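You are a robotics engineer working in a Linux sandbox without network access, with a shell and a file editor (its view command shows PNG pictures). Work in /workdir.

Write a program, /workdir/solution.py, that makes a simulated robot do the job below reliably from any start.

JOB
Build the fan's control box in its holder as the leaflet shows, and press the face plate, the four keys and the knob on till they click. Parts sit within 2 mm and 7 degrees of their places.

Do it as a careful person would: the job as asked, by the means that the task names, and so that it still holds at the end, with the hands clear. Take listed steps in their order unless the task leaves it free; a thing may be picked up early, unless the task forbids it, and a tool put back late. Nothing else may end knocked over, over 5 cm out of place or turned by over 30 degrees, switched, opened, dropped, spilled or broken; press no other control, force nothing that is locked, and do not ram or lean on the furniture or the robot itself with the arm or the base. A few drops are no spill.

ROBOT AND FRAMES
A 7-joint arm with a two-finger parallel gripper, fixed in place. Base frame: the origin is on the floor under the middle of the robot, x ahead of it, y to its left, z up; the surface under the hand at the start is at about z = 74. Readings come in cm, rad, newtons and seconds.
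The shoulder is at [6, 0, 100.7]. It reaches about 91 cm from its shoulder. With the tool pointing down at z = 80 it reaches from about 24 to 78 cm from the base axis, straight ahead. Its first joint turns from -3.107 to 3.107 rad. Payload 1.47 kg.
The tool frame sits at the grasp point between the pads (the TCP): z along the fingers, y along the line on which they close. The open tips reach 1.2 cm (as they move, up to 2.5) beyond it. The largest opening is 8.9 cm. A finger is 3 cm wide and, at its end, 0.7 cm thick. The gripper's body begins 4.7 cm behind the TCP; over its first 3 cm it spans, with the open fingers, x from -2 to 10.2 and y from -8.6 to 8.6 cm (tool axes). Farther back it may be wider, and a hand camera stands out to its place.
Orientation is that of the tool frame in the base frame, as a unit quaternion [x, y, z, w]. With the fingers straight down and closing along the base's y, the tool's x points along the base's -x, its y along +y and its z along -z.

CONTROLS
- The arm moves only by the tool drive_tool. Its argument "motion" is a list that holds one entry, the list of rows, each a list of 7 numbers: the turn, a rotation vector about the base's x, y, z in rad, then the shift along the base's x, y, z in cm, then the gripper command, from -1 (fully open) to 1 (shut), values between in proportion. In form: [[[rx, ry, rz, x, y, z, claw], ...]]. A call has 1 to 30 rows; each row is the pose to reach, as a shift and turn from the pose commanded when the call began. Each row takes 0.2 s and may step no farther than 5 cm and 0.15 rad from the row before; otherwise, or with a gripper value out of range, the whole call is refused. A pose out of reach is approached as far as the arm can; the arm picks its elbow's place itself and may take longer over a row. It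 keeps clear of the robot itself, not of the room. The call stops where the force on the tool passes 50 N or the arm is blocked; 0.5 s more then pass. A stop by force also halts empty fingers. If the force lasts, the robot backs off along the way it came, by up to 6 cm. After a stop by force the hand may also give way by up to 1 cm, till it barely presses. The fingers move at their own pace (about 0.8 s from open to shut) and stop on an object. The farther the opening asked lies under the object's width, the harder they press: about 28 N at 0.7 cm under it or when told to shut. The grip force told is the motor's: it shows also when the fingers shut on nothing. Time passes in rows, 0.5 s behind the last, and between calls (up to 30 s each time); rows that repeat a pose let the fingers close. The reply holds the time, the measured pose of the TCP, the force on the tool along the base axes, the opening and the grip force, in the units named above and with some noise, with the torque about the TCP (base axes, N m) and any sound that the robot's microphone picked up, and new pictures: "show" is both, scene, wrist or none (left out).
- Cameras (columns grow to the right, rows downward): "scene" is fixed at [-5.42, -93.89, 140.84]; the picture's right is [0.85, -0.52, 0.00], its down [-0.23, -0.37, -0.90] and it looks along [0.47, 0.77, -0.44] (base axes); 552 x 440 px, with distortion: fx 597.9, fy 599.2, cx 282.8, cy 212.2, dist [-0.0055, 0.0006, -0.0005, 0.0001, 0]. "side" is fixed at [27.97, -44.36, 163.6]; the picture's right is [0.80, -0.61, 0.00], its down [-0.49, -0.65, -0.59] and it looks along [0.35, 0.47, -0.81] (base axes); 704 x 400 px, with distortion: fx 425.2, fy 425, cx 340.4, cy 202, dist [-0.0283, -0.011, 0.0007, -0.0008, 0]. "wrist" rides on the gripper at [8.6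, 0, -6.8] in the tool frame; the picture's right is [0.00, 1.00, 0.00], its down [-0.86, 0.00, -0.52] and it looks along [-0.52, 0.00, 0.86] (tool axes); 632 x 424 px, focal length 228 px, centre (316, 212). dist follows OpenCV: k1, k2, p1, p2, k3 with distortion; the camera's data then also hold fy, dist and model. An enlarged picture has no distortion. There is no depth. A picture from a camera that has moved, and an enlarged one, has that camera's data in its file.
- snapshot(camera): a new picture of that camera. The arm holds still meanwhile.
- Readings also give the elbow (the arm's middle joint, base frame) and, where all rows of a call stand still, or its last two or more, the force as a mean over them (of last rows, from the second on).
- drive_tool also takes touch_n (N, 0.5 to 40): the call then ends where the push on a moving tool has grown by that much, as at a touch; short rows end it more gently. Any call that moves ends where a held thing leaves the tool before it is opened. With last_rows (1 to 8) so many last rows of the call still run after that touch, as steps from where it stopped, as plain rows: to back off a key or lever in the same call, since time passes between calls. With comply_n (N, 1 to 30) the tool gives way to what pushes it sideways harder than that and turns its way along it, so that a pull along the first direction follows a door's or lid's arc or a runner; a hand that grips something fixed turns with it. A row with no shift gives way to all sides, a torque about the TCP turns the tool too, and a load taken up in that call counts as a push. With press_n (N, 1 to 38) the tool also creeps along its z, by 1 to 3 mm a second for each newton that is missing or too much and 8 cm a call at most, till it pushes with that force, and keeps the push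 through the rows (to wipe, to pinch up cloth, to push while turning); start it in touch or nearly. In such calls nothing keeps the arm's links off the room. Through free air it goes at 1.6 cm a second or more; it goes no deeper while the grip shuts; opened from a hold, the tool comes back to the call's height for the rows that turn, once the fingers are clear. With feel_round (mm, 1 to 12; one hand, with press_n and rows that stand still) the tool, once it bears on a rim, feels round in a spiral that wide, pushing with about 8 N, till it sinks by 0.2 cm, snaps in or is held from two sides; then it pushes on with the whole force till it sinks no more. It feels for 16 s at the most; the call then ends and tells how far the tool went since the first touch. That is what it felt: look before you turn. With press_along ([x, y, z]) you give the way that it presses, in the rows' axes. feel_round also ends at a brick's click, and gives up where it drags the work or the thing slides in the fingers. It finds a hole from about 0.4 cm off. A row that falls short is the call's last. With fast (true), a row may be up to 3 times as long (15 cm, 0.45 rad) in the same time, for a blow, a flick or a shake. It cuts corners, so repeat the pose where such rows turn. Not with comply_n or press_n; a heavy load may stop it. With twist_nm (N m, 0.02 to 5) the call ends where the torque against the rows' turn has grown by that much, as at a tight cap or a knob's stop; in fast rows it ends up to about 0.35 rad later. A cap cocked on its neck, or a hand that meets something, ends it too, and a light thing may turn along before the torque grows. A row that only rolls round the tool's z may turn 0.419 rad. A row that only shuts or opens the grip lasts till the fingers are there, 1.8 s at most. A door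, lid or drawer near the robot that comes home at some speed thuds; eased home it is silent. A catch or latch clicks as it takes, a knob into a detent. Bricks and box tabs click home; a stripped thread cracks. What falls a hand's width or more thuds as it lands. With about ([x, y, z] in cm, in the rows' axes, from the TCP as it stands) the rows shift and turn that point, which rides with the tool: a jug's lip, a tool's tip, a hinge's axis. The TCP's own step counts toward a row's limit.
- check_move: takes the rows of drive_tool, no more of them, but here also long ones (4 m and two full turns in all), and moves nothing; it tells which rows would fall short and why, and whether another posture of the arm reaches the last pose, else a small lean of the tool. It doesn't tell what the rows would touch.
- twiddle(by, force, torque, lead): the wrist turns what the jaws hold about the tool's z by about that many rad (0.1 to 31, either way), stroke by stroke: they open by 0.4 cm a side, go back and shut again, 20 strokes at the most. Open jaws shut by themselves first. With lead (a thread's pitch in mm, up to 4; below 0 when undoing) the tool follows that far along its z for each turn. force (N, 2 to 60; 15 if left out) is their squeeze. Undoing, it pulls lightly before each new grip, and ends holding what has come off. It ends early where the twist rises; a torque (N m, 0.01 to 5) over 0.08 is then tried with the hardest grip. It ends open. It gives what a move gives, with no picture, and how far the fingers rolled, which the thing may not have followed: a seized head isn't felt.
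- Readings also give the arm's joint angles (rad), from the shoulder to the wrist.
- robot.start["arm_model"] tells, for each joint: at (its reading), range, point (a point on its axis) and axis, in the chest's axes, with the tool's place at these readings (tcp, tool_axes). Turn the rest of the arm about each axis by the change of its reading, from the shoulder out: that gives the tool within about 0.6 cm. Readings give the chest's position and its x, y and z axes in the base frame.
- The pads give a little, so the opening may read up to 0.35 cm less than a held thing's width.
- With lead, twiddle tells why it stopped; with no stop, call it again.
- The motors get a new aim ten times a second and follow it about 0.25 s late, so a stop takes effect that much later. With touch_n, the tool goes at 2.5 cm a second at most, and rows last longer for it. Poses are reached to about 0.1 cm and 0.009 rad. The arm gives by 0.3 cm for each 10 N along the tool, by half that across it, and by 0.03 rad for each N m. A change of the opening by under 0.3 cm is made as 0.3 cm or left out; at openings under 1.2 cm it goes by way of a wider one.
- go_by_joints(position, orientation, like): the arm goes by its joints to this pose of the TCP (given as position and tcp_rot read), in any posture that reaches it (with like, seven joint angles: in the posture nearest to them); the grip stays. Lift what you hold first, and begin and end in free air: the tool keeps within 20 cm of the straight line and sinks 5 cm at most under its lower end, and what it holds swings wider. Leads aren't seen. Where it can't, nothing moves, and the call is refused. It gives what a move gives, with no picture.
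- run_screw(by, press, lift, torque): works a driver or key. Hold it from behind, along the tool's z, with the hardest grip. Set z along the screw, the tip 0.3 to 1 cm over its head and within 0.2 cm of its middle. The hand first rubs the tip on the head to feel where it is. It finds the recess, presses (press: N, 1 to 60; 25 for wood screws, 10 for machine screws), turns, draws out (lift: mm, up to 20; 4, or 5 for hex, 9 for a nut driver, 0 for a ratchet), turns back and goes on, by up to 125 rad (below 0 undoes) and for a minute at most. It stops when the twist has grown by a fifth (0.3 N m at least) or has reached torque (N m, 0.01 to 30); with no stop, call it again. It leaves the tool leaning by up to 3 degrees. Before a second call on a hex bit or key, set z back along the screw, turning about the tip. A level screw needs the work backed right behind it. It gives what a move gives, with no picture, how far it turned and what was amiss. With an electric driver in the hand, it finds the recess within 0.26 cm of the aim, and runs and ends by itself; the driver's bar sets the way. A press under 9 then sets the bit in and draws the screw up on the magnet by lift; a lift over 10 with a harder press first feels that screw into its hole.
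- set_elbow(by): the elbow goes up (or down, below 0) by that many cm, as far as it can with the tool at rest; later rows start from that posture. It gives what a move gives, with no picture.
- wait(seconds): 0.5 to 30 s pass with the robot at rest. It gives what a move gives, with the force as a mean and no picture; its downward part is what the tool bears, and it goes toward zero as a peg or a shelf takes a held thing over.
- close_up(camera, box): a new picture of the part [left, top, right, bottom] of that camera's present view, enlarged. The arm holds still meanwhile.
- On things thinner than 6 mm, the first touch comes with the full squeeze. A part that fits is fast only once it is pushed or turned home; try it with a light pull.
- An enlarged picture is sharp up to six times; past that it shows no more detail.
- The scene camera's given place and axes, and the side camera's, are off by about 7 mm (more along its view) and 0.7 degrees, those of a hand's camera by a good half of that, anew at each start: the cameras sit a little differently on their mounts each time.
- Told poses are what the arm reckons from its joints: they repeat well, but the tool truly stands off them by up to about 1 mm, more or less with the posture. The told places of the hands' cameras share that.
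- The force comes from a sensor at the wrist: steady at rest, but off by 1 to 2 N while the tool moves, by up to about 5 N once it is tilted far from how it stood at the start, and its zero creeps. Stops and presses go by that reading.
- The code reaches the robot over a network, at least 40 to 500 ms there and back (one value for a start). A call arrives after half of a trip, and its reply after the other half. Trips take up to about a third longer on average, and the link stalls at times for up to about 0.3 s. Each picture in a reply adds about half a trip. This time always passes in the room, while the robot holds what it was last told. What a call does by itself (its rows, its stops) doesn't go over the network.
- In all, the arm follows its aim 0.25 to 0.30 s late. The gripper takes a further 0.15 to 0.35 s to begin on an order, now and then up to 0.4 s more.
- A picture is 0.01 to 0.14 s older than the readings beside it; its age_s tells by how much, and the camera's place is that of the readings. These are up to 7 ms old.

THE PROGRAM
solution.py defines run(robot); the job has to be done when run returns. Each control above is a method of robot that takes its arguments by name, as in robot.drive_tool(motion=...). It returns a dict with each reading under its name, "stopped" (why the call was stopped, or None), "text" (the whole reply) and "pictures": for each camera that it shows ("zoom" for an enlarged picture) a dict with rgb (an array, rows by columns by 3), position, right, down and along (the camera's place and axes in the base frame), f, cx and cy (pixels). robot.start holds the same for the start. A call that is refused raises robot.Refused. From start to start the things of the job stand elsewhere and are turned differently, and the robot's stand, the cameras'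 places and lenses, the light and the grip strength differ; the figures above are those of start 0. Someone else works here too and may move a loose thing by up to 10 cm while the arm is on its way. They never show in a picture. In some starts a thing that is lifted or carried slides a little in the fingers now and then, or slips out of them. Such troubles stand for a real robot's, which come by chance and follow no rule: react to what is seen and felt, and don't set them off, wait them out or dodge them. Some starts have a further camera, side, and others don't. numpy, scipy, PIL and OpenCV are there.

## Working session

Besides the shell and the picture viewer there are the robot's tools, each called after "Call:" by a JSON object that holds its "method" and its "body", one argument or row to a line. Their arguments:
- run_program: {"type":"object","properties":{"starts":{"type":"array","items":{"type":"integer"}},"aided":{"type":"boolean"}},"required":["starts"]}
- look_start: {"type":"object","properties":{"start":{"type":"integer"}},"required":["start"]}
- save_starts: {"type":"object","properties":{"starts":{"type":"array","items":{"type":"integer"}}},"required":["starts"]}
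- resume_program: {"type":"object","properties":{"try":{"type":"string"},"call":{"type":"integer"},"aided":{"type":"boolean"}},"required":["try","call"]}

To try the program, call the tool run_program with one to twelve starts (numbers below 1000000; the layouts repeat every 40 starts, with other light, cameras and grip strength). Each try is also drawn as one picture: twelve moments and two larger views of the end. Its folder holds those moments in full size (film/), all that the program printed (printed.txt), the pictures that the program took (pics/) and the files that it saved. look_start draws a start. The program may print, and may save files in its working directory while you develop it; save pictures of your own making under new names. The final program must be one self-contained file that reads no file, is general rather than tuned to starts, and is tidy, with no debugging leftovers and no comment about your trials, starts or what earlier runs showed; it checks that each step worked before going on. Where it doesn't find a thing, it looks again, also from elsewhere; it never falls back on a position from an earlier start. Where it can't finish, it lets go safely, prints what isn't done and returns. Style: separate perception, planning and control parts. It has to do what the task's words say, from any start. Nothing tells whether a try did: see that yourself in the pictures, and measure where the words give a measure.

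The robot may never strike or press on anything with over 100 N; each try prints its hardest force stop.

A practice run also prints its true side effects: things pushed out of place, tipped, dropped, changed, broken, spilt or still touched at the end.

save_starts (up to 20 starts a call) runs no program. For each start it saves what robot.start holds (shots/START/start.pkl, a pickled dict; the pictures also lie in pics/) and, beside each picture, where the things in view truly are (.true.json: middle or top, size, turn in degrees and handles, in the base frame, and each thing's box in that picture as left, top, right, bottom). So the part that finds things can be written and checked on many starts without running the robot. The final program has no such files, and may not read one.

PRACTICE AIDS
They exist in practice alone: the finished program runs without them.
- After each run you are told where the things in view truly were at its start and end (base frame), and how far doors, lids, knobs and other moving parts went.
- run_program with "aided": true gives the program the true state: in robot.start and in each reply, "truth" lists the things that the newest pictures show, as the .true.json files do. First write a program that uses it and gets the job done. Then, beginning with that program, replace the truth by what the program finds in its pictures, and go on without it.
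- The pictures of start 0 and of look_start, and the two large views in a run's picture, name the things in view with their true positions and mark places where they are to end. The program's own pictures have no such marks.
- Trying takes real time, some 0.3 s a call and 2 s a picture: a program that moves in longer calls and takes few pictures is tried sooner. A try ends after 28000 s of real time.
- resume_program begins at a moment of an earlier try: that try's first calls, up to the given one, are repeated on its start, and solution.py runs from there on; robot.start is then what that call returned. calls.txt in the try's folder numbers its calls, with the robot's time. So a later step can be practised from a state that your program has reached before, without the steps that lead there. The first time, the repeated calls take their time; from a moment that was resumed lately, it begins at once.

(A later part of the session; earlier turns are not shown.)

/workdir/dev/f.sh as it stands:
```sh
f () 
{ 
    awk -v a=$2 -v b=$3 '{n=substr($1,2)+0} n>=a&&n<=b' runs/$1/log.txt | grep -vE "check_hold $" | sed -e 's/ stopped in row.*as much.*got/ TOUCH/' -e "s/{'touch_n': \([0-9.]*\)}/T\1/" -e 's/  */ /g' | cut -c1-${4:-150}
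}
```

```bash
cd /workdir; wc -l src/*.py; cat src/60_job.py
```

```text
   536 src/10_geometry.py
   288 src/20_fitting.py
   229 src/30_survey.py
   286 src/35_recognising.py
   488 src/40_planning.py
    94 src/50_control.py
   550 src/60_job.py
  2471 total


# ======================================================================================
# The job
# ======================================================================================

TABLE_Z = 74.0      # about; the close views of the holder correct it
# Where to try a part that doesn't go in, in the tool's x and y: first along the pads, where the hold is least sure.
INSERT_OFFSETS = ((0, 0), (0.2, 0), (-0.2, 0), (0, 0.17), (0, -0.17), (0.18, 0.17), (-0.18, -0.17), (0.18, -0.17),
                  (-0.18, 0.17))
SURE = 0.64         # the strength of a fit from which on a thing counts as recognised
NARROW = 0.6        # the opening with which the fingers hide least


class Worker:
    """Gets the hand about among the things on the table."""

    def __init__(self, robot):
        self.arm = Arm(robot)
        self.eyes = Eyes(robot, self.arm)
        self.scene = Scene(TABLE_Z)
        self.load = None        # the thing in the hand
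        self.hold = None        # its pose in the tool frame

    def follow_route(self, goal):
        bulk = hand_shape(round(self.arm.gap, 1)).body[::3]
        if self.load:
            bulk = np.concatenate([bulk, apply(self.hold, self.load.shape.corners)])
        *way, _ = plan_route(self.scene, self.arm.pose, goal, bulk, self.load)
        if not self.arm.move(*way, step=2.5 if self.load else 3.8):
            raise Setback('the arm was stopped on its way')
        if way[-1][2, 3] - goal[2, 3] > 0.01 and self.arm.feel_to(goal, 5, 0.5):
            self.arm.move(way[-1])
            raise Setback('something is in the way')

    def unwind(self):
        with suppress(FellShort):
            self.follow_route(home(self.arm.pose))
        self.arm.unwind(home(self.arm.pose))

    def travel(self, goal):
        """Takes the hand over everything to the goal.  The last leg, downward, is by feel."""
        if self.arm.wound and not self.load:
            self.unwind()
        try:
            self.follow_route(goal)
        except FellShort:
            self.unwind()
            self.follow_route(goal)


class Finder(Worker):
    """Finds the things on the table, and finds them again when they have moved."""

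    def __init__(self, robot):
        super().__init__(robot)
        self.table = None       # the table's colour

    def overview(self):
        """Wide pictures of the whole table."""
        views = []
        way = 1 if self.arm.pose[1, 3] < 0 else -1
        for radius, bearings in ((42, (-42, -10, 22, 54)), (68, (52, 30, 8, -14, -36))):
            for angle in np.array(bearings[::way]) * DEG:
                self.travel(overlook(self.scene, radius, angle, 28))
                views.append(self.eyes.wide())
        return views

    def views_round(self, point):
        """Wide pictures of the table round a point."""
        views = []
        for aside in (-9, 0, 9):
            radius = np.clip(level_distance(point, SHOULDER) - abs(aside) / 2, 40, 68)
            self.travel(overlook(self.scene, radius, bearing(point) + aside / radius, 24))
            views.append(self.eyes.wide())
        return views

    def calibrate(self, guess):
        """Finds the holder exactly, and with it how the camera sits and how high the table is."""
        holder = Thing('holder', 'wood')
        views, poses = [], []
        spot = guess[:3, 3]
        for twist, lean, height, back in ((0, 12, 24, 0), (-90, 12, 24, 0), (0, 0, 18, -8), (90, 12, 24, 0),
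                                          (0, 35, 25, 7)):
            eye = spot + height * UP - back * outward(spot)
            self.travel(camera_pose(eye, bearing(spot) + np.pi + twist * DEG, lean * DEG))
            view = self.eyes.zoom(apply(guess, holder.shape.corners), 2.0)
            fit = sight_holder(view, guess)
            if fit.support > 0.7:
                views.append(view)
                poses.append(fit.pose)
        if len(views) < 3:
            return None
        fingers = []
        for gap in (4.4, NARROW):
            self.arm.open_to(gap)
            fingers.append(self.eyes.zoom(apply(self.arm.pose, corners((-1.6, -3.6, -1.5), (1.6, 3.6, 2.5)))))
        mount, fit = calibrate(views, poses, fingers)
        if fit.support < 0.65:
            return None
        pose = fit.pose
        self.eyes.mount, self.scene.table_z = mount, pose[2, 3]
        if pose[:3, 1] @ outward(spot) < 0:
            pose = pose @ turn(z=np.pi)
        holder.pose, holder.exact = pose, True
        return holder

    def look_at(self, points, margin, asides=(0,)):
        """An enlarged picture of some points, from above them or from the first of the asides that will do."""
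        spot = points.mean(0)
        above = np.r_[spot[:2], self.scene.table_z + 18.5 + 0.3 * np.linalg.norm(np.ptp(points, axis=0))]
        eyes = [above + aside - back * outward(spot) for back in (0, 4, 8, 14) for aside in asides]
        self.travel(plan_look(self.scene, spot, eyes, self.arm.gap))
        return self.eyes.zoom(points, margin)

    def study(self, thing, guess, span=3.0):
        """Looks from three sides for the thing in any pose near a place.  Tells how surely it is there, from 0 to 1."""
        thing.pose, thing.exact, thing.racked = None, False, False
        spot, floor = apply(guess, thing.shape.middle), self.scene.table_z
        spot[2] = floor + 1.2
        points = apply(shift(*spot) @ turn(z=yaw_of(guess)), corners(-thing.shape.size / 2, thing.shape.size / 2))
        views, maps = [], []
        for angle in np.array([180, 60, -60]) * DEG:
            views.append(self.look_at(points, span + 1.2, [6.5 * turn(z=bearing(spot) + angle)[:3, 0]]))
            maps.append(evidence(views[-1], thing, self.scene.standing(), self.table))
            outlines = Outlines(thing.shape, views, maps, spot, span, floor)
            if not len(outlines.centres):
                return 0.0
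        fit = recognise_fallen(thing, outlines, self.scene)
        if not fit or fit.strength < 0.45 or not colour_fits(thing, fit.pose, views[0], tints(views[0], self.table)):
            return 0.0
        thing.pose = thing.shape.on(fit.pose, max(thing.shape.bottom(fit.pose), floor))
        thing.exact, thing.doubtful = True, fit.strength < SURE
        if thing.kind in RIVETS:
            self.tell_way_up(thing)
        return fit.strength

    def tell_way_up(self, thing):
        """Looks at both faces of a contact or the rail to see at which edge its rivets are."""
        if thing.pose[2, 2] < -0.7:
            thing.pose = thing.shape.flipped(thing.pose)
        facing, seen = thing.pose[:3, 1] * (1, 1, 0), 0.0
        for side in (1, -1):
            with suppress(Setback):
                view = self.look_at(thing.corners, 1.0, [side * 14 * facing, side * 10 * facing])
                seen += rivet_evidence(thing, view, self.scene.hiding(thing))
        if seen < -0.12:
            thing.pose = thing.shape.flipped(thing.pose)

    def inspect(self, thing, guess, span=1.0):
        """Takes a close look for the thing the right way up at a place.  Tells how surely it is there, from 0 to 1."""
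        thing.pose, thing.exact, thing.racked = None, False, False
        rough = replace(thing, pose=guess)
        view = self.look_at(rough.corners, span + 0.7)
        guesses = [pose for height in self.scene.rest_heights(thing)
                   for pose in turned_guesses(thing, thing.shape.laid(UP, rough.centre, height, yaw_of(guess)))]
        fit = recognise(thing, guesses, view, self.scene.hiding(rough), span, tints(view, self.table))
        if fit is None:
            return 0.0
        sure = 0.5 if thing.kind in FIXTURES else 0.78 if self.scene.touching(replace(thing, pose=fit.pose)) else 0.65
        if fit.support > sure and fit.strength > 0.5 and self.scene.possible(thing, fit.pose):
            thing.pose, thing.exact, thing.doubtful = fit.pose, True, False
            return fit.strength
        return 0.0 if thing.kind in FIXTURES else self.study(thing, fit.pose, 1.5)

    def find(self, thing, guesses, look):
        """Looks at one guessed place after another till it is sure of the thing; else takes the likeliest."""
        found = []
        for guess in guesses:
            with suppress(Setback):
                if sureness := look(thing, guess):
                    misled = sum(level_distance(pose[:3, 3], thing.pose[:3, 3]) < 1.5 for pose in thing.lost_at)
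                    found.append((sureness - 0.08 * misled, thing.pose, thing.doubtful))
                    if found[-1][0] > SURE:
                        break
        _, thing.pose, thing.doubtful = max(found, key=lambda entry: entry[0], default=(0, None, False))
        thing.exact = bool(found)
        return thing.exact

    def find_racks(self, survey):
        """Finds the two racks, and the contacts and the rail that stand in one of them."""
        rack, spare = Thing('contact rack', 'wood'), Thing('spare rack', 'wood')
        places = [pose for _, pose in survey.patches('rack', 1.3, 19, 2.8, 2)]
        metal = survey.layer('orange', 2.0) + survey.layer('yellow', 2.0)
        places.sort(key=lambda pose: -metal[survey.footprint(rack.shape, pose, 0)].mean())
        for thing, guess in zip((rack, spare), places):
            self.scene.things.append(thing)
            if not self.inspect(thing, guess, 1.5):
                thing.pose = guess
            survey.claim(thing.shape, thing.pose, 0.6)
        if rack.pose is None:
            raise Stuck('the rack of the contacts was not found')
        copper = survey.layer('orange', 2.0) - survey.layer('yellow', 2.0)
        if (copper * apply(inv(rack.pose), survey.grid)[..., 0])[survey.footprint(rack.shape, rack.pose, 0)].sum() > 0:
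            rack.pose = rack.pose @ turn(z=np.pi)
        for part in Thing('contact', 'orange'), Thing('rail', 'yellow'):
            for slot in self.scene.free_slots(part):
                self.scene.things.append(replace(part, pose=slot, exact=True, racked=True))

    def take_stock(self, parts):
        """Finds the leaflet, the holder, the racks and the parts."""
        self.arm.unwind(home(self.arm.pose))
        self.arm.open_to(NARROW)
        views = self.overview()
        self.table = table_colour(views)
        survey = Survey(views, self.table, self.scene.table_z)
        leaflet = Thing('leaflet', 'paper', survey.leaflet())
        self.scene.things.append(leaflet)
        holder = next(filter(None, map(self.calibrate, survey.candidates(Thing('holder', 'wood')))), None)
        if holder is None:
            raise Stuck('the holder was not found')
        self.scene.things.append(holder)
        for view in views:
            view.mount = self.eyes.mount
        leaflet.pose = Survey(views, self.table, self.scene.table_z).leaflet()
        survey = Survey(views, self.table, self.scene.table_z, leaflet.pose)
        self.scene.top = survey.top
        survey.claim(holder.shape, holder.pose, 0.0)
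        self.find_racks(survey)
        for thing in sorted(parts, key=lambda thing: -np.prod(thing.shape.size[:2])):
            self.scene.things.append(thing)
            if self.find(thing, survey.candidates(thing), self.inspect):
                survey.claim(thing.shape, thing.pose)
        block, bar = Thing('block', 'wood'), self.scene.the('bar')
        self.scene.things.append(block)
        raised = bar.exact and bar.shape.bottom(bar.pose) > self.scene.table_z + 0.6
        if not self.find(block, survey.candidates(block), self.inspect) and raised:
            block.pose = block.shape.laid(UP, bar.centre, self.scene.table_z, yaw_of(bar.pose))
        if any(thing.pose is None for thing in parts):
            self.search(views, holder.centre)

    def look_again(self, thing):
        """Makes sure of a thing that may have moved or toppled.  Tells whether it is still about there."""
        guess = thing.pose
        plain = tilt_of(guess) < 2 * DEG and thing.kind not in RIVETS     # these show only from the side
        return plain and self.inspect(thing, guess) or self.study(thing, guess)

    def recheck(self, views, near):
        """Takes a close look at those loose things near a point that wide pictures don't show where they were."""
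        for thing in self.scene.loose():
            if thing.pose is not None and not thing.racked and level_distance(thing.centre, near) < 14 + thing.radius:
                if assess(thing.shape, thing.pose, views, self.scene.hiding(thing)).strength < 0.55:
                    self.look_again(thing)

    def leads(self, thing, survey, near):
        """Where a missing thing may be: where it was last, on the open table, or on and among the others."""
        yield from thing.lost_at[-1:]
        tried = []
        for in_the_open in (True, False):
            survey.free = survey.top.copy()
            for other in self.scene.standing(thing):
                if in_the_open or other.tint == thing.tint or other.kind == 'leaflet':
                    survey.claim(other.shape, other.pose, None if in_the_open and other.kind != 'leaflet' else 0.4)
            for pose in survey.fallen(thing, near, 0.5 * in_the_open):
                if all(level_distance(pose[:3, 3], other[:3, 3]) > 1.5 for other in tried):
                    tried.append(pose)
                    yield pose

    def search(self, views, near):
        """Looks for the missing things, with the help of wide pictures."""
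        survey = Survey(views, self.table, self.scene.table_z, self.scene.the('leaflet').pose)
        things = sorted(self.scene.loose(), key=lambda thing: -thing.radius)
        if any(thing.pose is None for thing in things):
            for thing in things:
                if thing.doubtful and thing.pose is not None:
                    thing.lose(thing.pose)
        for thing in things:
            if thing.pose is None:
                slots = [slot for slot in self.scene.free_slots(thing)
                         if any(level_distance(slot[:3, 3], pose[:3, 3]) < 10 for pose in thing.lost_at)]
                if not self.find(thing, slots, self.inspect):
                    self.find(thing, self.leads(thing, survey, near), self.study)


class Handler(Finder):
    """Picks parts up and sets them down."""

    def __init__(self, robot):
        super().__init__(robot)
        self.grasp = None       # how the load is held

    def look_over(self, thing, goal):
        """Two pictures of the thing with the hand turned as for the grasp.  Tells whether it is still there."""
        high, near = plan_look_over(self.scene, thing, goal, self.arm.gap)
        self.travel(high)
        others = self.scene.hiding(thing)
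        above = self.eyes.zoom(thing.corners, 0.8)
        rough = scan(thing.visible, [thing.pose], [above], 0.2 if thing.racked else 0.35, others, 0.05)[0]
        fit = refine(thing.visible, rough, [above], FLAT, others)
        if fit.support < 0.45:
            return False
        thing.pose = fit.pose
        self.travel(near)
        fit = pinpoint(thing, [above, self.eyes.zoom(thing.corners, 0.8)], others, self.scene.rest_heights(thing))
        thing.pose = fit.pose
        return fit.support > 0.4

    def lower_round(self, thing, grasp):
        """Brings the open fingers down round the thing.  Tells whether they got there."""
        goal = thing.pose @ grasp.tool
        self.arm.move(lifted(goal, self.arm.pose[2, 3] - goal[2, 3]))
        shut, opened = (apply(goal, hand_shape(round(gap, 1)).body)[:, 2].min() for gap in (grasp.width, self.arm.gap))
        if shut > self.scene.table_z + 0.12:
            return not self.arm.feel_to(goal, 3) or self.arm.pose[2, 3] < goal[2, 3] + 0.25
        # A flat thing leaves no room for error, so the table is felt for.
        if self.arm.feel_to(lifted(goal, 0.5), 3):
            return False
        if self.arm.feel_to(lifted(goal, -0.6), 2, 0.1):
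            self.arm.move(lifted(self.arm.pose, opened - shut + 0.04))
        return abs(self.arm.pose[2, 3] - goal[2, 3]) < 0.3

    def pick(self, thing, grasp):
        self.arm.open_to(grasp.opening)
        goal = thing.pose @ grasp.tool
        reached = self.look_over(thing, goal) and self.lower_round(thing, grasp)
        if reached:
            self.arm.shut()
        if not reached or not 0.6 * thing.shape.size.min() < self.arm.gap < grasp.width + 0.3:
            self.arm.open_to(grasp.opening)
            self.arm.move(lifted(self.arm.pose, 3), step=1.5)
            thing.lose(thing.pose)
            thing.missed_with += (goal,)
            raise Setback(f'the {thing.name} is not where it was')
        view = self.eyes.zoom(thing.corners, 0.8)
        around = [(shape, inv(view.tool) @ pose) for shape, pose in self.scene.hiding(thing)]
        expected = squared_up(thing, inv(view.tool) @ thing.pose, inv(grasp.tool))
        self.hold = refine(thing.visible, expected, [view.in_hand()], GRIPPED, around).pose
        thing.racked = False
        self.load, self.grasp, self.arm.held = thing, grasp, self.arm.gap
        self.arm.rise(1.2, 0.4)

    def check_hold(self, widely, *also):
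        """Follows a slide of the load in the fingers, in a picture that also shows further points."""
        thing = self.load
        thing.pose = self.arm.pose @ self.hold
        view = self.eyes.zoom(np.concatenate([thing.corners, *also]), 2.5 if also else 1.5)
        self.hold = follow_slide(thing.shape, self.hold, view, self.scene.hiding(thing), widely)
        thing.pose = self.arm.pose @ self.hold
        return view

    def release(self, spare):
        self.load.pose = self.load.right_way_up(self.arm.pose @ self.hold)
        self.load = None
        self.arm.open_to(self.arm.gap + spare)

    def set_down(self, near, suits=None):
        """Stands the load on free table near a point, if possible in a pose that suits what comes next."""
        thing, grasp = self.load, self.grasp
        spots = list(islice(plan_set_down(self.scene, thing, self.hold, grasp, near), 20 if suits else 1))
        if not spots:
            raise Stuck(f'there is no room to put the {thing.name} down')
        spot = next((spot for spot in spots if suits and suits(*self.scene.supposing(thing, thing.right_way_up(spot)))),
                    spots[0])
        self.scene.shunned.append(apply(spot, thing.shape.middle))
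        self.travel(shift(z=2.0) @ spot @ inv(self.hold))
        self.check_hold(True)
        self.arm.move(shift(z=2.0) @ spot @ inv(self.hold))
        self.arm.feel_to(shift(z=-0.8) @ spot @ inv(self.hold), 2, 0.12)
        self.release(1.2)
        thing.pose = resting(thing.pose, thing.shape, [self.scene.table_z])
        self.arm.move(lifted(self.arm.pose, max(3, np.ptp(thing.corners[:, 2]) + 1)), step=1.0)
        if not self.look_again(thing):
            raise Setback(f'the {thing.name} did not stay where it was put')
        self.scene.shunned.pop()

    def push(self, thing, gap, start, end):
        """Pushes a part along with the fingers."""
        self.arm.open_to(gap)
        self.travel(start)
        self.arm.feel_to(end, 8, 0.4)
        thing.pose = shift(*(self.arm.pose - start)[:3, 3]) @ thing.pose
        self.arm.move(shift(*(0.4 * unit((start - end)[:3, 3]))) @ self.arm.pose)
        self.arm.rise(3)
        self.arm.open_to(NARROW)
        if not self.study(thing, thing.pose):
            raise Setback(f'the {thing.name} did not go where it was pushed')

    def rearrange(self, thing, step):
        """Rights a part, or moves it or what is in its way, so that it can be grasped for its step."""
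        now = turns_left(thing, face_of(thing.pose))
        for turns in range(now + 1):
            if grasp := plan_any_grasp(self.scene, thing, turns):
                self.pick(thing, grasp)
                self.set_down(thing.centre, lambda scene, moved: plan_any_grasp(scene, moved, turns - 1) if turns
                              else plan_grasp(scene, moved, step))
                return
        stroke = plan_push(self.scene, thing)
        for other in self.scene.neighbours(thing):
            grasp = plan_any_grasp(self.scene, other, turns_left(other, face_of(other.pose)))
            if grasp and (not stroke or plan_any_grasp(self.scene.supposing(other, None)[0], thing, now)):
                self.pick(other, grasp)
                self.set_down(other.centre + 15 * unit(other.centre - thing.centre))
                return
        if not stroke:
            raise Stuck(f'the {thing.name} cannot be grasped where it lies')
        self.push(thing, *stroke)


class Builder(Handler):
    """Puts the parts into the box."""

    def seat(self, step):
        return self.scene.the(step.base).pose @ step.seat

    def locate_base(self, step, view, part):
        """Measures anew where the thing that takes the part is."""
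        base = self.scene.the(step.base)
        others = [(other.shape, other.pose) for other in self.scene.standing(base) if other.built_in or other is part]
        rough = scan(base.shape, [base.pose], [view], 0.25, others, 0.04)[0]
        fit = refine(base.shape, rough, [view], FLAT, others, 0.1)
        if fit.support > 0.4:
            base.pose = fit.pose

    def insert(self, step):
        """Lines the load up over its seat and lets it down into it by feel."""
        thing, across = self.load, self.scene.the(step.base).pose[:3, 1]

        def goal(height):
            return shift(z=height) @ self.seat(step) @ turn(z=self.grasp.seat_turn) @ inv(self.hold)

        high = goal(self.scene.table_z + CRUISE + 0.5 - self.seat(step)[2, 3])
        # The hold is checked beside the holder, where the camera has plain table behind the load.
        beyond = across @ (self.arm.pose - high)[:3, 3] > 0 and across @ high[:3, 0] < 0.5
        self.travel(shift(*((7 if beyond and reachable(shift(*(7 * across)) @ high) else -7) * across)) @ high)
        seated = apply(self.seat(step), thing.shape.corners)
        view = self.check_hold(True, seated) if step.kind == 'plate' else self.check_hold(True)
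        if assess(thing.shape, thing.pose, [view], self.scene.hiding(thing)).support < 0.15:
            raise Setback(f'the {thing.name} is not in the hand as it should be')
        if step.kind == 'plate':    # from there on it hides the holder
            self.locate_base(step, view, thing)
        self.travel(goal(step.entry + 0.6))
        for offset in INSERT_OFFSETS:
            view = self.check_hold(False, seated)
            if step.kind != 'plate':
                self.locate_base(step, view, thing)
            points, aside = apply(self.hold, thing.shape.corners), shift(*offset)
            for _ in range(2):
                self.arm.move(goal(step.entry + 0.3) @ aside)
                if np.abs(apply(self.arm.pose, points) - apply(goal(0) @ aside, points))[:, :2].max() < 0.07:
                    break
            self.arm.feel_to(goal(-0.35) @ aside, 6, 0.15)
            if self.arm.pose[2, 3] - goal(0)[2, 3] < (step.entry + 0.2 if step.kind == 'knob' else 0.35):
                self.release(0.6)
                self.arm.rise(step.entry + 3)
                return
            self.arm.move(goal(step.entry + 0.6), step=1.0)
        raise Setback(f'the {thing.name} does not go in')

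    def press(self, step, thing):
        """Presses a part with the shut fingers, harder and harder, till it clicks."""
        self.arm.shut()
        spot, yaw = ((-0.6, 2.1), 0) if step.kind == 'plate' else ((0, 0), -np.pi / 2)
        goal = self.seat(step) @ shift(*spot, thing.shape.size[2] + tip_reach(0)) @ turn(z=yaw) @ TOOL_DOWN
        self.travel(shift(z=1.4 if step.kind == 'knob' else 0.8) @ goal)
        heard = self.arm.snaps
        for force in (12, 24, 34, 40):
            # The arm gives outward under a push from below, so the stroke leans inward.
            self.arm.feel_to(shift(*(-3.2 * (UP + 0.1 * outward(goal[:3, 3])))) @ goal, force, 0.15)
            self.arm.move(shift(z=0.5) @ goal, step=1.5)
            if self.arm.snaps > heard:
                self.arm.rise(3)
                return
        raise Stuck(f'the {thing.name} did not click')

    def in_seat(self, step, thing, slack):
        """Whether two pictures out of three, from different sides, show the thing in its seat or up to slack above."""
        base = self.scene.the(step.base)
        within = inv(base.pose) @ thing.pose
        aside = 9 * self.arm.pose[:3, 1]
        votes = []
        for asides in (None, [0], [aside, -aside]):
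            view = self.look_at(thing.corners, 2.5, asides) if asides else self.eyes.zoom(thing.corners, 2.5)
            self.locate_base(step, view, thing)
            thing.pose = base.pose @ within
            votes.append(sits_at(thing, view, self.scene.hiding(thing), slack))
            if votes.count(votes[-1]) == 2:
                return votes[-1]

    def advance(self, step, parts):
        """Does the next thing towards a step.  Tells whether the step is done."""
        thing, grasp = next(((thing, grasp) for thing in parts if (grasp := plan_grasp(self.scene, thing, step))),
                            (parts[0], None))
        if grasp is None:
            self.rearrange(thing, step)
            return False
        self.pick(thing, grasp)
        heard = self.arm.snaps
        try:
            self.insert(step)
        except Slipped:
            if level_distance((self.arm.pose @ self.hold)[:3, 3], self.seat(step)[:3, 3]) > 0.5:
                raise
            self.load = None
        thing.pose = self.seat(step) @ turn(z=grasp.seat_turn)
        loose = step.snaps and self.arm.snaps == heard
        if not self.in_seat(step, thing, step.entry if loose else 0.0):
            thing.lose(thing.pose)
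            raise Setback(f'the {thing.name} is not in its place')
        thing.built_in = True
        if loose:
            self.press(step, thing)
        return True

    def build_in(self, step):
        """Does one step of the leaflet; after a setback it looks round and tries again."""
        parts = [thing for thing in self.scene.loose() if (thing.kind, thing.tint) == (step.kind, step.tint)]
        upset, trouble = None, 'it took too many tries'
        for _ in range(20):
            try:
                if self.load:
                    self.set_down(self.arm.pose[:3, 3])
                if upset is not None:
                    self.arm.open_to(NARROW)
                    views = self.views_round(upset)
                    self.recheck(views, upset)
                    self.search(views, upset)
                if all(thing.pose is None for thing in parts):
                    self.arm.open_to(NARROW)
                    self.search(self.overview(), self.seat(step)[:3, 3] if upset is None else upset)
                upset, known = None, [thing for thing in parts if thing.pose is not None]
                if not known:
                    raise Stuck(f'the {parts[0].name} was not found')
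                if self.advance(step, known):
                    return
            except Setback as setback:
                upset, trouble = self.arm.pose[:3, 3] if upset is None else upset, str(setback)
                if self.load and not self.arm.held:
                    self.load.lose(self.arm.pose @ self.hold)
                    self.load = None
        raise Stuck(trouble)

    def withdraw(self):
        """Puts down whatever is held and takes the hand away."""
        with suppress(Stuck, Setback):
            if self.load:
                self.set_down(self.arm.pose[:3, 3])
        self.follow_route(home(self.arm.pose))


def run(robot):
    builder, steps = Builder(robot), leaflet_steps()
    try:
        builder.take_stock([Thing(step.kind, step.tint) for step in steps if step.kind not in RACKED])
        while steps:
            builder.build_in(steps[0])
            steps.pop(0)
    except (Stuck, Setback, robot.Refused) as trouble:
        print(f'Stopped, as {trouble}.  Not built in:', ', '.join(Thing(step.kind, step.tint).name for step in steps))
    with suppress(Stuck, Setback, robot.Refused):
        builder.withdraw()
```

```bash
cd /workdir; . dev/f.sh; f 033_start42 380 440 200; cat dev/show.py | head -60; ls runs/033_start42
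```

```text
[380] drive 3 [56.42, 16.1, 82.41] [-0.706, 0.708, 0.003, -0.002] F [-0.4, 0.8, -1.3] gap 5.79 
[381] drive 26 T6 [56.46, 16.09, 80.7] F [-0.3, 0.8, -0.6] gap 5.79 TOUCH
[383] TRUTH grey face plate off(tool) [-0.04 0.03 0.11] yaw -90.0 tilt 1
[383] fit#284 follow_slide plate v[383] (-2.929,0.042,-2.562|179.94 t0.0,0.3) s0.95/0.93
[383] SLIDE plate [0.01 0.05 0.03] 0.1
[384] drive 3 [56.37, 15.81, 82.41] [0.708, -0.706, -0.001, -0.003] F [-0.3, 0.8, -1.5] gap 5.79 
[385] drive 26 T6 [56.48, 15.85, 80.73] F [-0.4, 0.4, 0.7] gap 5.79 TOUCH
[387] TRUTH grey face plate off(tool) [-0.01 -0.06 0.09] yaw -89.0 tilt 1
[387] fit#285 follow_slide plate v[387] (-2.924,0.019,-2.538|179.97 t0.0,0.4) s0.95/0.93
[387] SLIDE plate [-0.01 -0.02 -0.02] 0.0
[388] drive 3 [56.43, 16.26, 82.39] [0.708, -0.706, -0.001, -0.003] F [-0.4, 0.9, -1.3] gap 5.79 
[389] drive 26 T6 [56.49, 16.29, 80.68] F [0.2, 0.6, -0.2] gap 5.79 TOUCH
[391] TRUTH grey face plate off(tool) [-0.02 -0.01 0.09] yaw -90.0 tilt 1
[391] fit#286 follow_slide plate v[391] (-2.914,-0.024,-2.540|179.98 t0.1,0.4) s0.93/0.91
[391] SLIDE plate [-0.01 -0.04 0. ] 0.0
[392] drive 3 [56.22, 15.98, 82.48] [-0.707, 0.707, 0.001, 0.005] F [-0.4, 0.9, -1.1] gap 5.79 
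[393] drive 3 [56.17, 16.11, 82.43] [-0.707, 0.707, 0.001, 0.005] F [-0.4, 0.8, -1.3] gap 5.79 
[394] drive 26 T6 [56.24, 16.07, 79.39] F [-0.6, 0.3, 0.0] gap 5.79 TOUCH
[395] drive 1 [56.22, 16.07, 79.41] F [0.0, 0.7, -0.7] gap 6.44 
[396] in_seat grey plate x0.0 plate 2.9
[397] fit#287 locate_base holder v[397] (56.569,13.189,74.077|-89.91) s0.51/0.47
[397] fit#288 sits_at plate v[397] (56.211,13.115,76.885|-90.41) s0.93/0.93
[397] SEAT plate False [-0.36 -0.08 0.2 ] 0.93
[399] fit#289 locate_base holder v[399] (56.701,12.987,74.077|-90.23) s0.61/0.60
[399] fit#290 sits_at plate v[399] (56.262,13.165,76.885|-90.37) s0.93/0.93
[399] SEAT plate False [-0.44 0.2 0.2 ] 0.93
[399] = in_seat False
[400] drive 1 [49.76, 11.41, 89.76] F [-0.2, 0.7, -0.9] gap 0.65 
[406] recheck 
[406] search 
[406] find plate 
[406] = find False
[406] find plate 
[406] study plate (56.702,12.987,76.677|-90.23)
[412] fallen None [408, 410, 412]
[412] = study 0.0
[412] study plate (51.250,20.500,74.076|5.00)
[418] fallen None [414, 416, 418]
[418] = study 0.0
[418] study plate (62.000,5.250,74.076|0.00)
[422] = study 0.0
[422] study plate (58.000,-0.750,74.076|90.00)
[424] = study 0.0
[424] study plate (56.500,-16.250,74.076|25.00)
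[426] = study 0.0
[426] study plate (57.500,13.750,74.076|90.00)
[432] fit#431 fallen plate c[56.1 13.4 78.6] up[-0. -0. -1.] s0.41 true[ 0.1 -0.3 -1. ] tilt 0
[432] = study 0.0
[432] study plate (63.500,7.000,74.076|5.00)
[434] = study 0.0
[434] study plate (63.500,20.250,74.076|175.00)
[436] = study 0.0
[436] = find False
[437] drive 1 [51.02, 21.13, 90.12] F [-0.6, 0.9, -0.5] gap 0.65 
[437] overview
"""show.py RUN fit[:view] ... -> v/m.png  (model edges over the pictures); options c=cols s=scale z=crop px raw"""
import sys,glob,json,pickle; sys.path.insert(0,'/workdir/dev')
from sol import *
def rundir(r): return glob.glob(f'/workdir/runs/{r}*')[0]
def getview(d,i,tool,gap,mount,hand=False):
    calls=[int(l.split()[0]) for l in open(d+'/calls.txt') if 'snapshot' in l or 'close_up' in l]
    fs=sorted((x for x in glob.glob(f'{d}/pics/*.png') if 'zoom' in x or 'wrist' in x),key=lambda x:int(x.split('/')[-1].split('_')[0]))
    f=dict(zip(calls[::-1],fs[::-1]))[i]
    c=json.load(open(f[:-4]+'.json')); c['rgb']=cv2.imread(f)[:,:,::-1].copy(); v=View(c,tool,gap,mount); v.id=i
    return v.in_hand() if hand else v
def getfit(d,n):
    f=pickle.load(open(d+'/fits.pkl','rb'))[n]
    f['V']=[getview(d,*v,f['hand']) for v in f['views']]; f['shape']=SHAPES[f['kind']]; f['O']=[(SHAPES[k],p) for k,p in f['others'] if k in SHAPES]
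    return f
def overlay(v,shape,pose,others=(),size=400,label='',raw=False,pad=25,gain=1.0):
    pts,sp,n,_=visible_edges(v,shape,pose,others,4.0); c=v.project(apply(pose,shape.corners))
    lo=np.clip(c.min(0)-pad,0,v.size); hi=np.clip(c.max(0)+pad,0,v.size); h=max((hi-lo).max(),40); m=(lo+hi)/2; k=size/h
    A=np.float32([[k,0,size/2-k*m[0]],[0,k,size/2-k*m[1]]])
    im=cv2.warpAffine((255*(v.rgb/255.)**gain).astype('u1'),A,(size,size),flags=cv2.INTER_CUBIC)
    if not raw:
        for p in sp@A[:,:2].T+A[:,2]: cv2.circle(im,(int(p[0]*16),int(p[1]*16)),12,(255,0,255),-1,cv2.LINE_AA,4)
    cv2.putText(im,label,(3,14),0,.45,(255,255,0),1); return im
def sheet(ims,cols):
    ims=ims+[ims[0]*0]*(-len(ims)%cols)
    cv2.imwrite('/workdir/v/m.png',np.vstack([np.hstack(ims[i:i+cols]) for i in range(0,len(ims),cols)])[:,:,::-1])
if __name__=='__main__':
    d=rundir(sys.argv[1]); o=dict(c=3,s=400,g=0.7,p=25); ims=[]
    for a in sys.argv[2:]:
        if '=' in a: o[a[0]]=float(a[2:]); continue
        raw=a.endswith('r'); a=a.rstrip('r'); f=getfit(d,int(a.split(':')[0]))
        for v in (f['V'] if ':' not in a else [f['V'][int(a.split(':')[1])]]):
            ims.append(overlay(v,f['shape'],f['pose'],f['O'],int(o['s']),f'#{f["n"]} {f["kind"]} v{v.id} {f["support"]:.2f}',raw,o['p'],o['g']))
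    sheet(ims,min(int(o['c']),len(ims)))
calls.txt
film
film.png
fits.pkl
log.txt
pics
printed.txt
solution.py
state00.pkl
state01.pkl
state02.pkl
state03.pkl
state04.pkl
state05.pkl
state06.pkl
state07.pkl
state08.pkl
state09.pkl
state10.pkl
state11.pkl
state12.pkl
```

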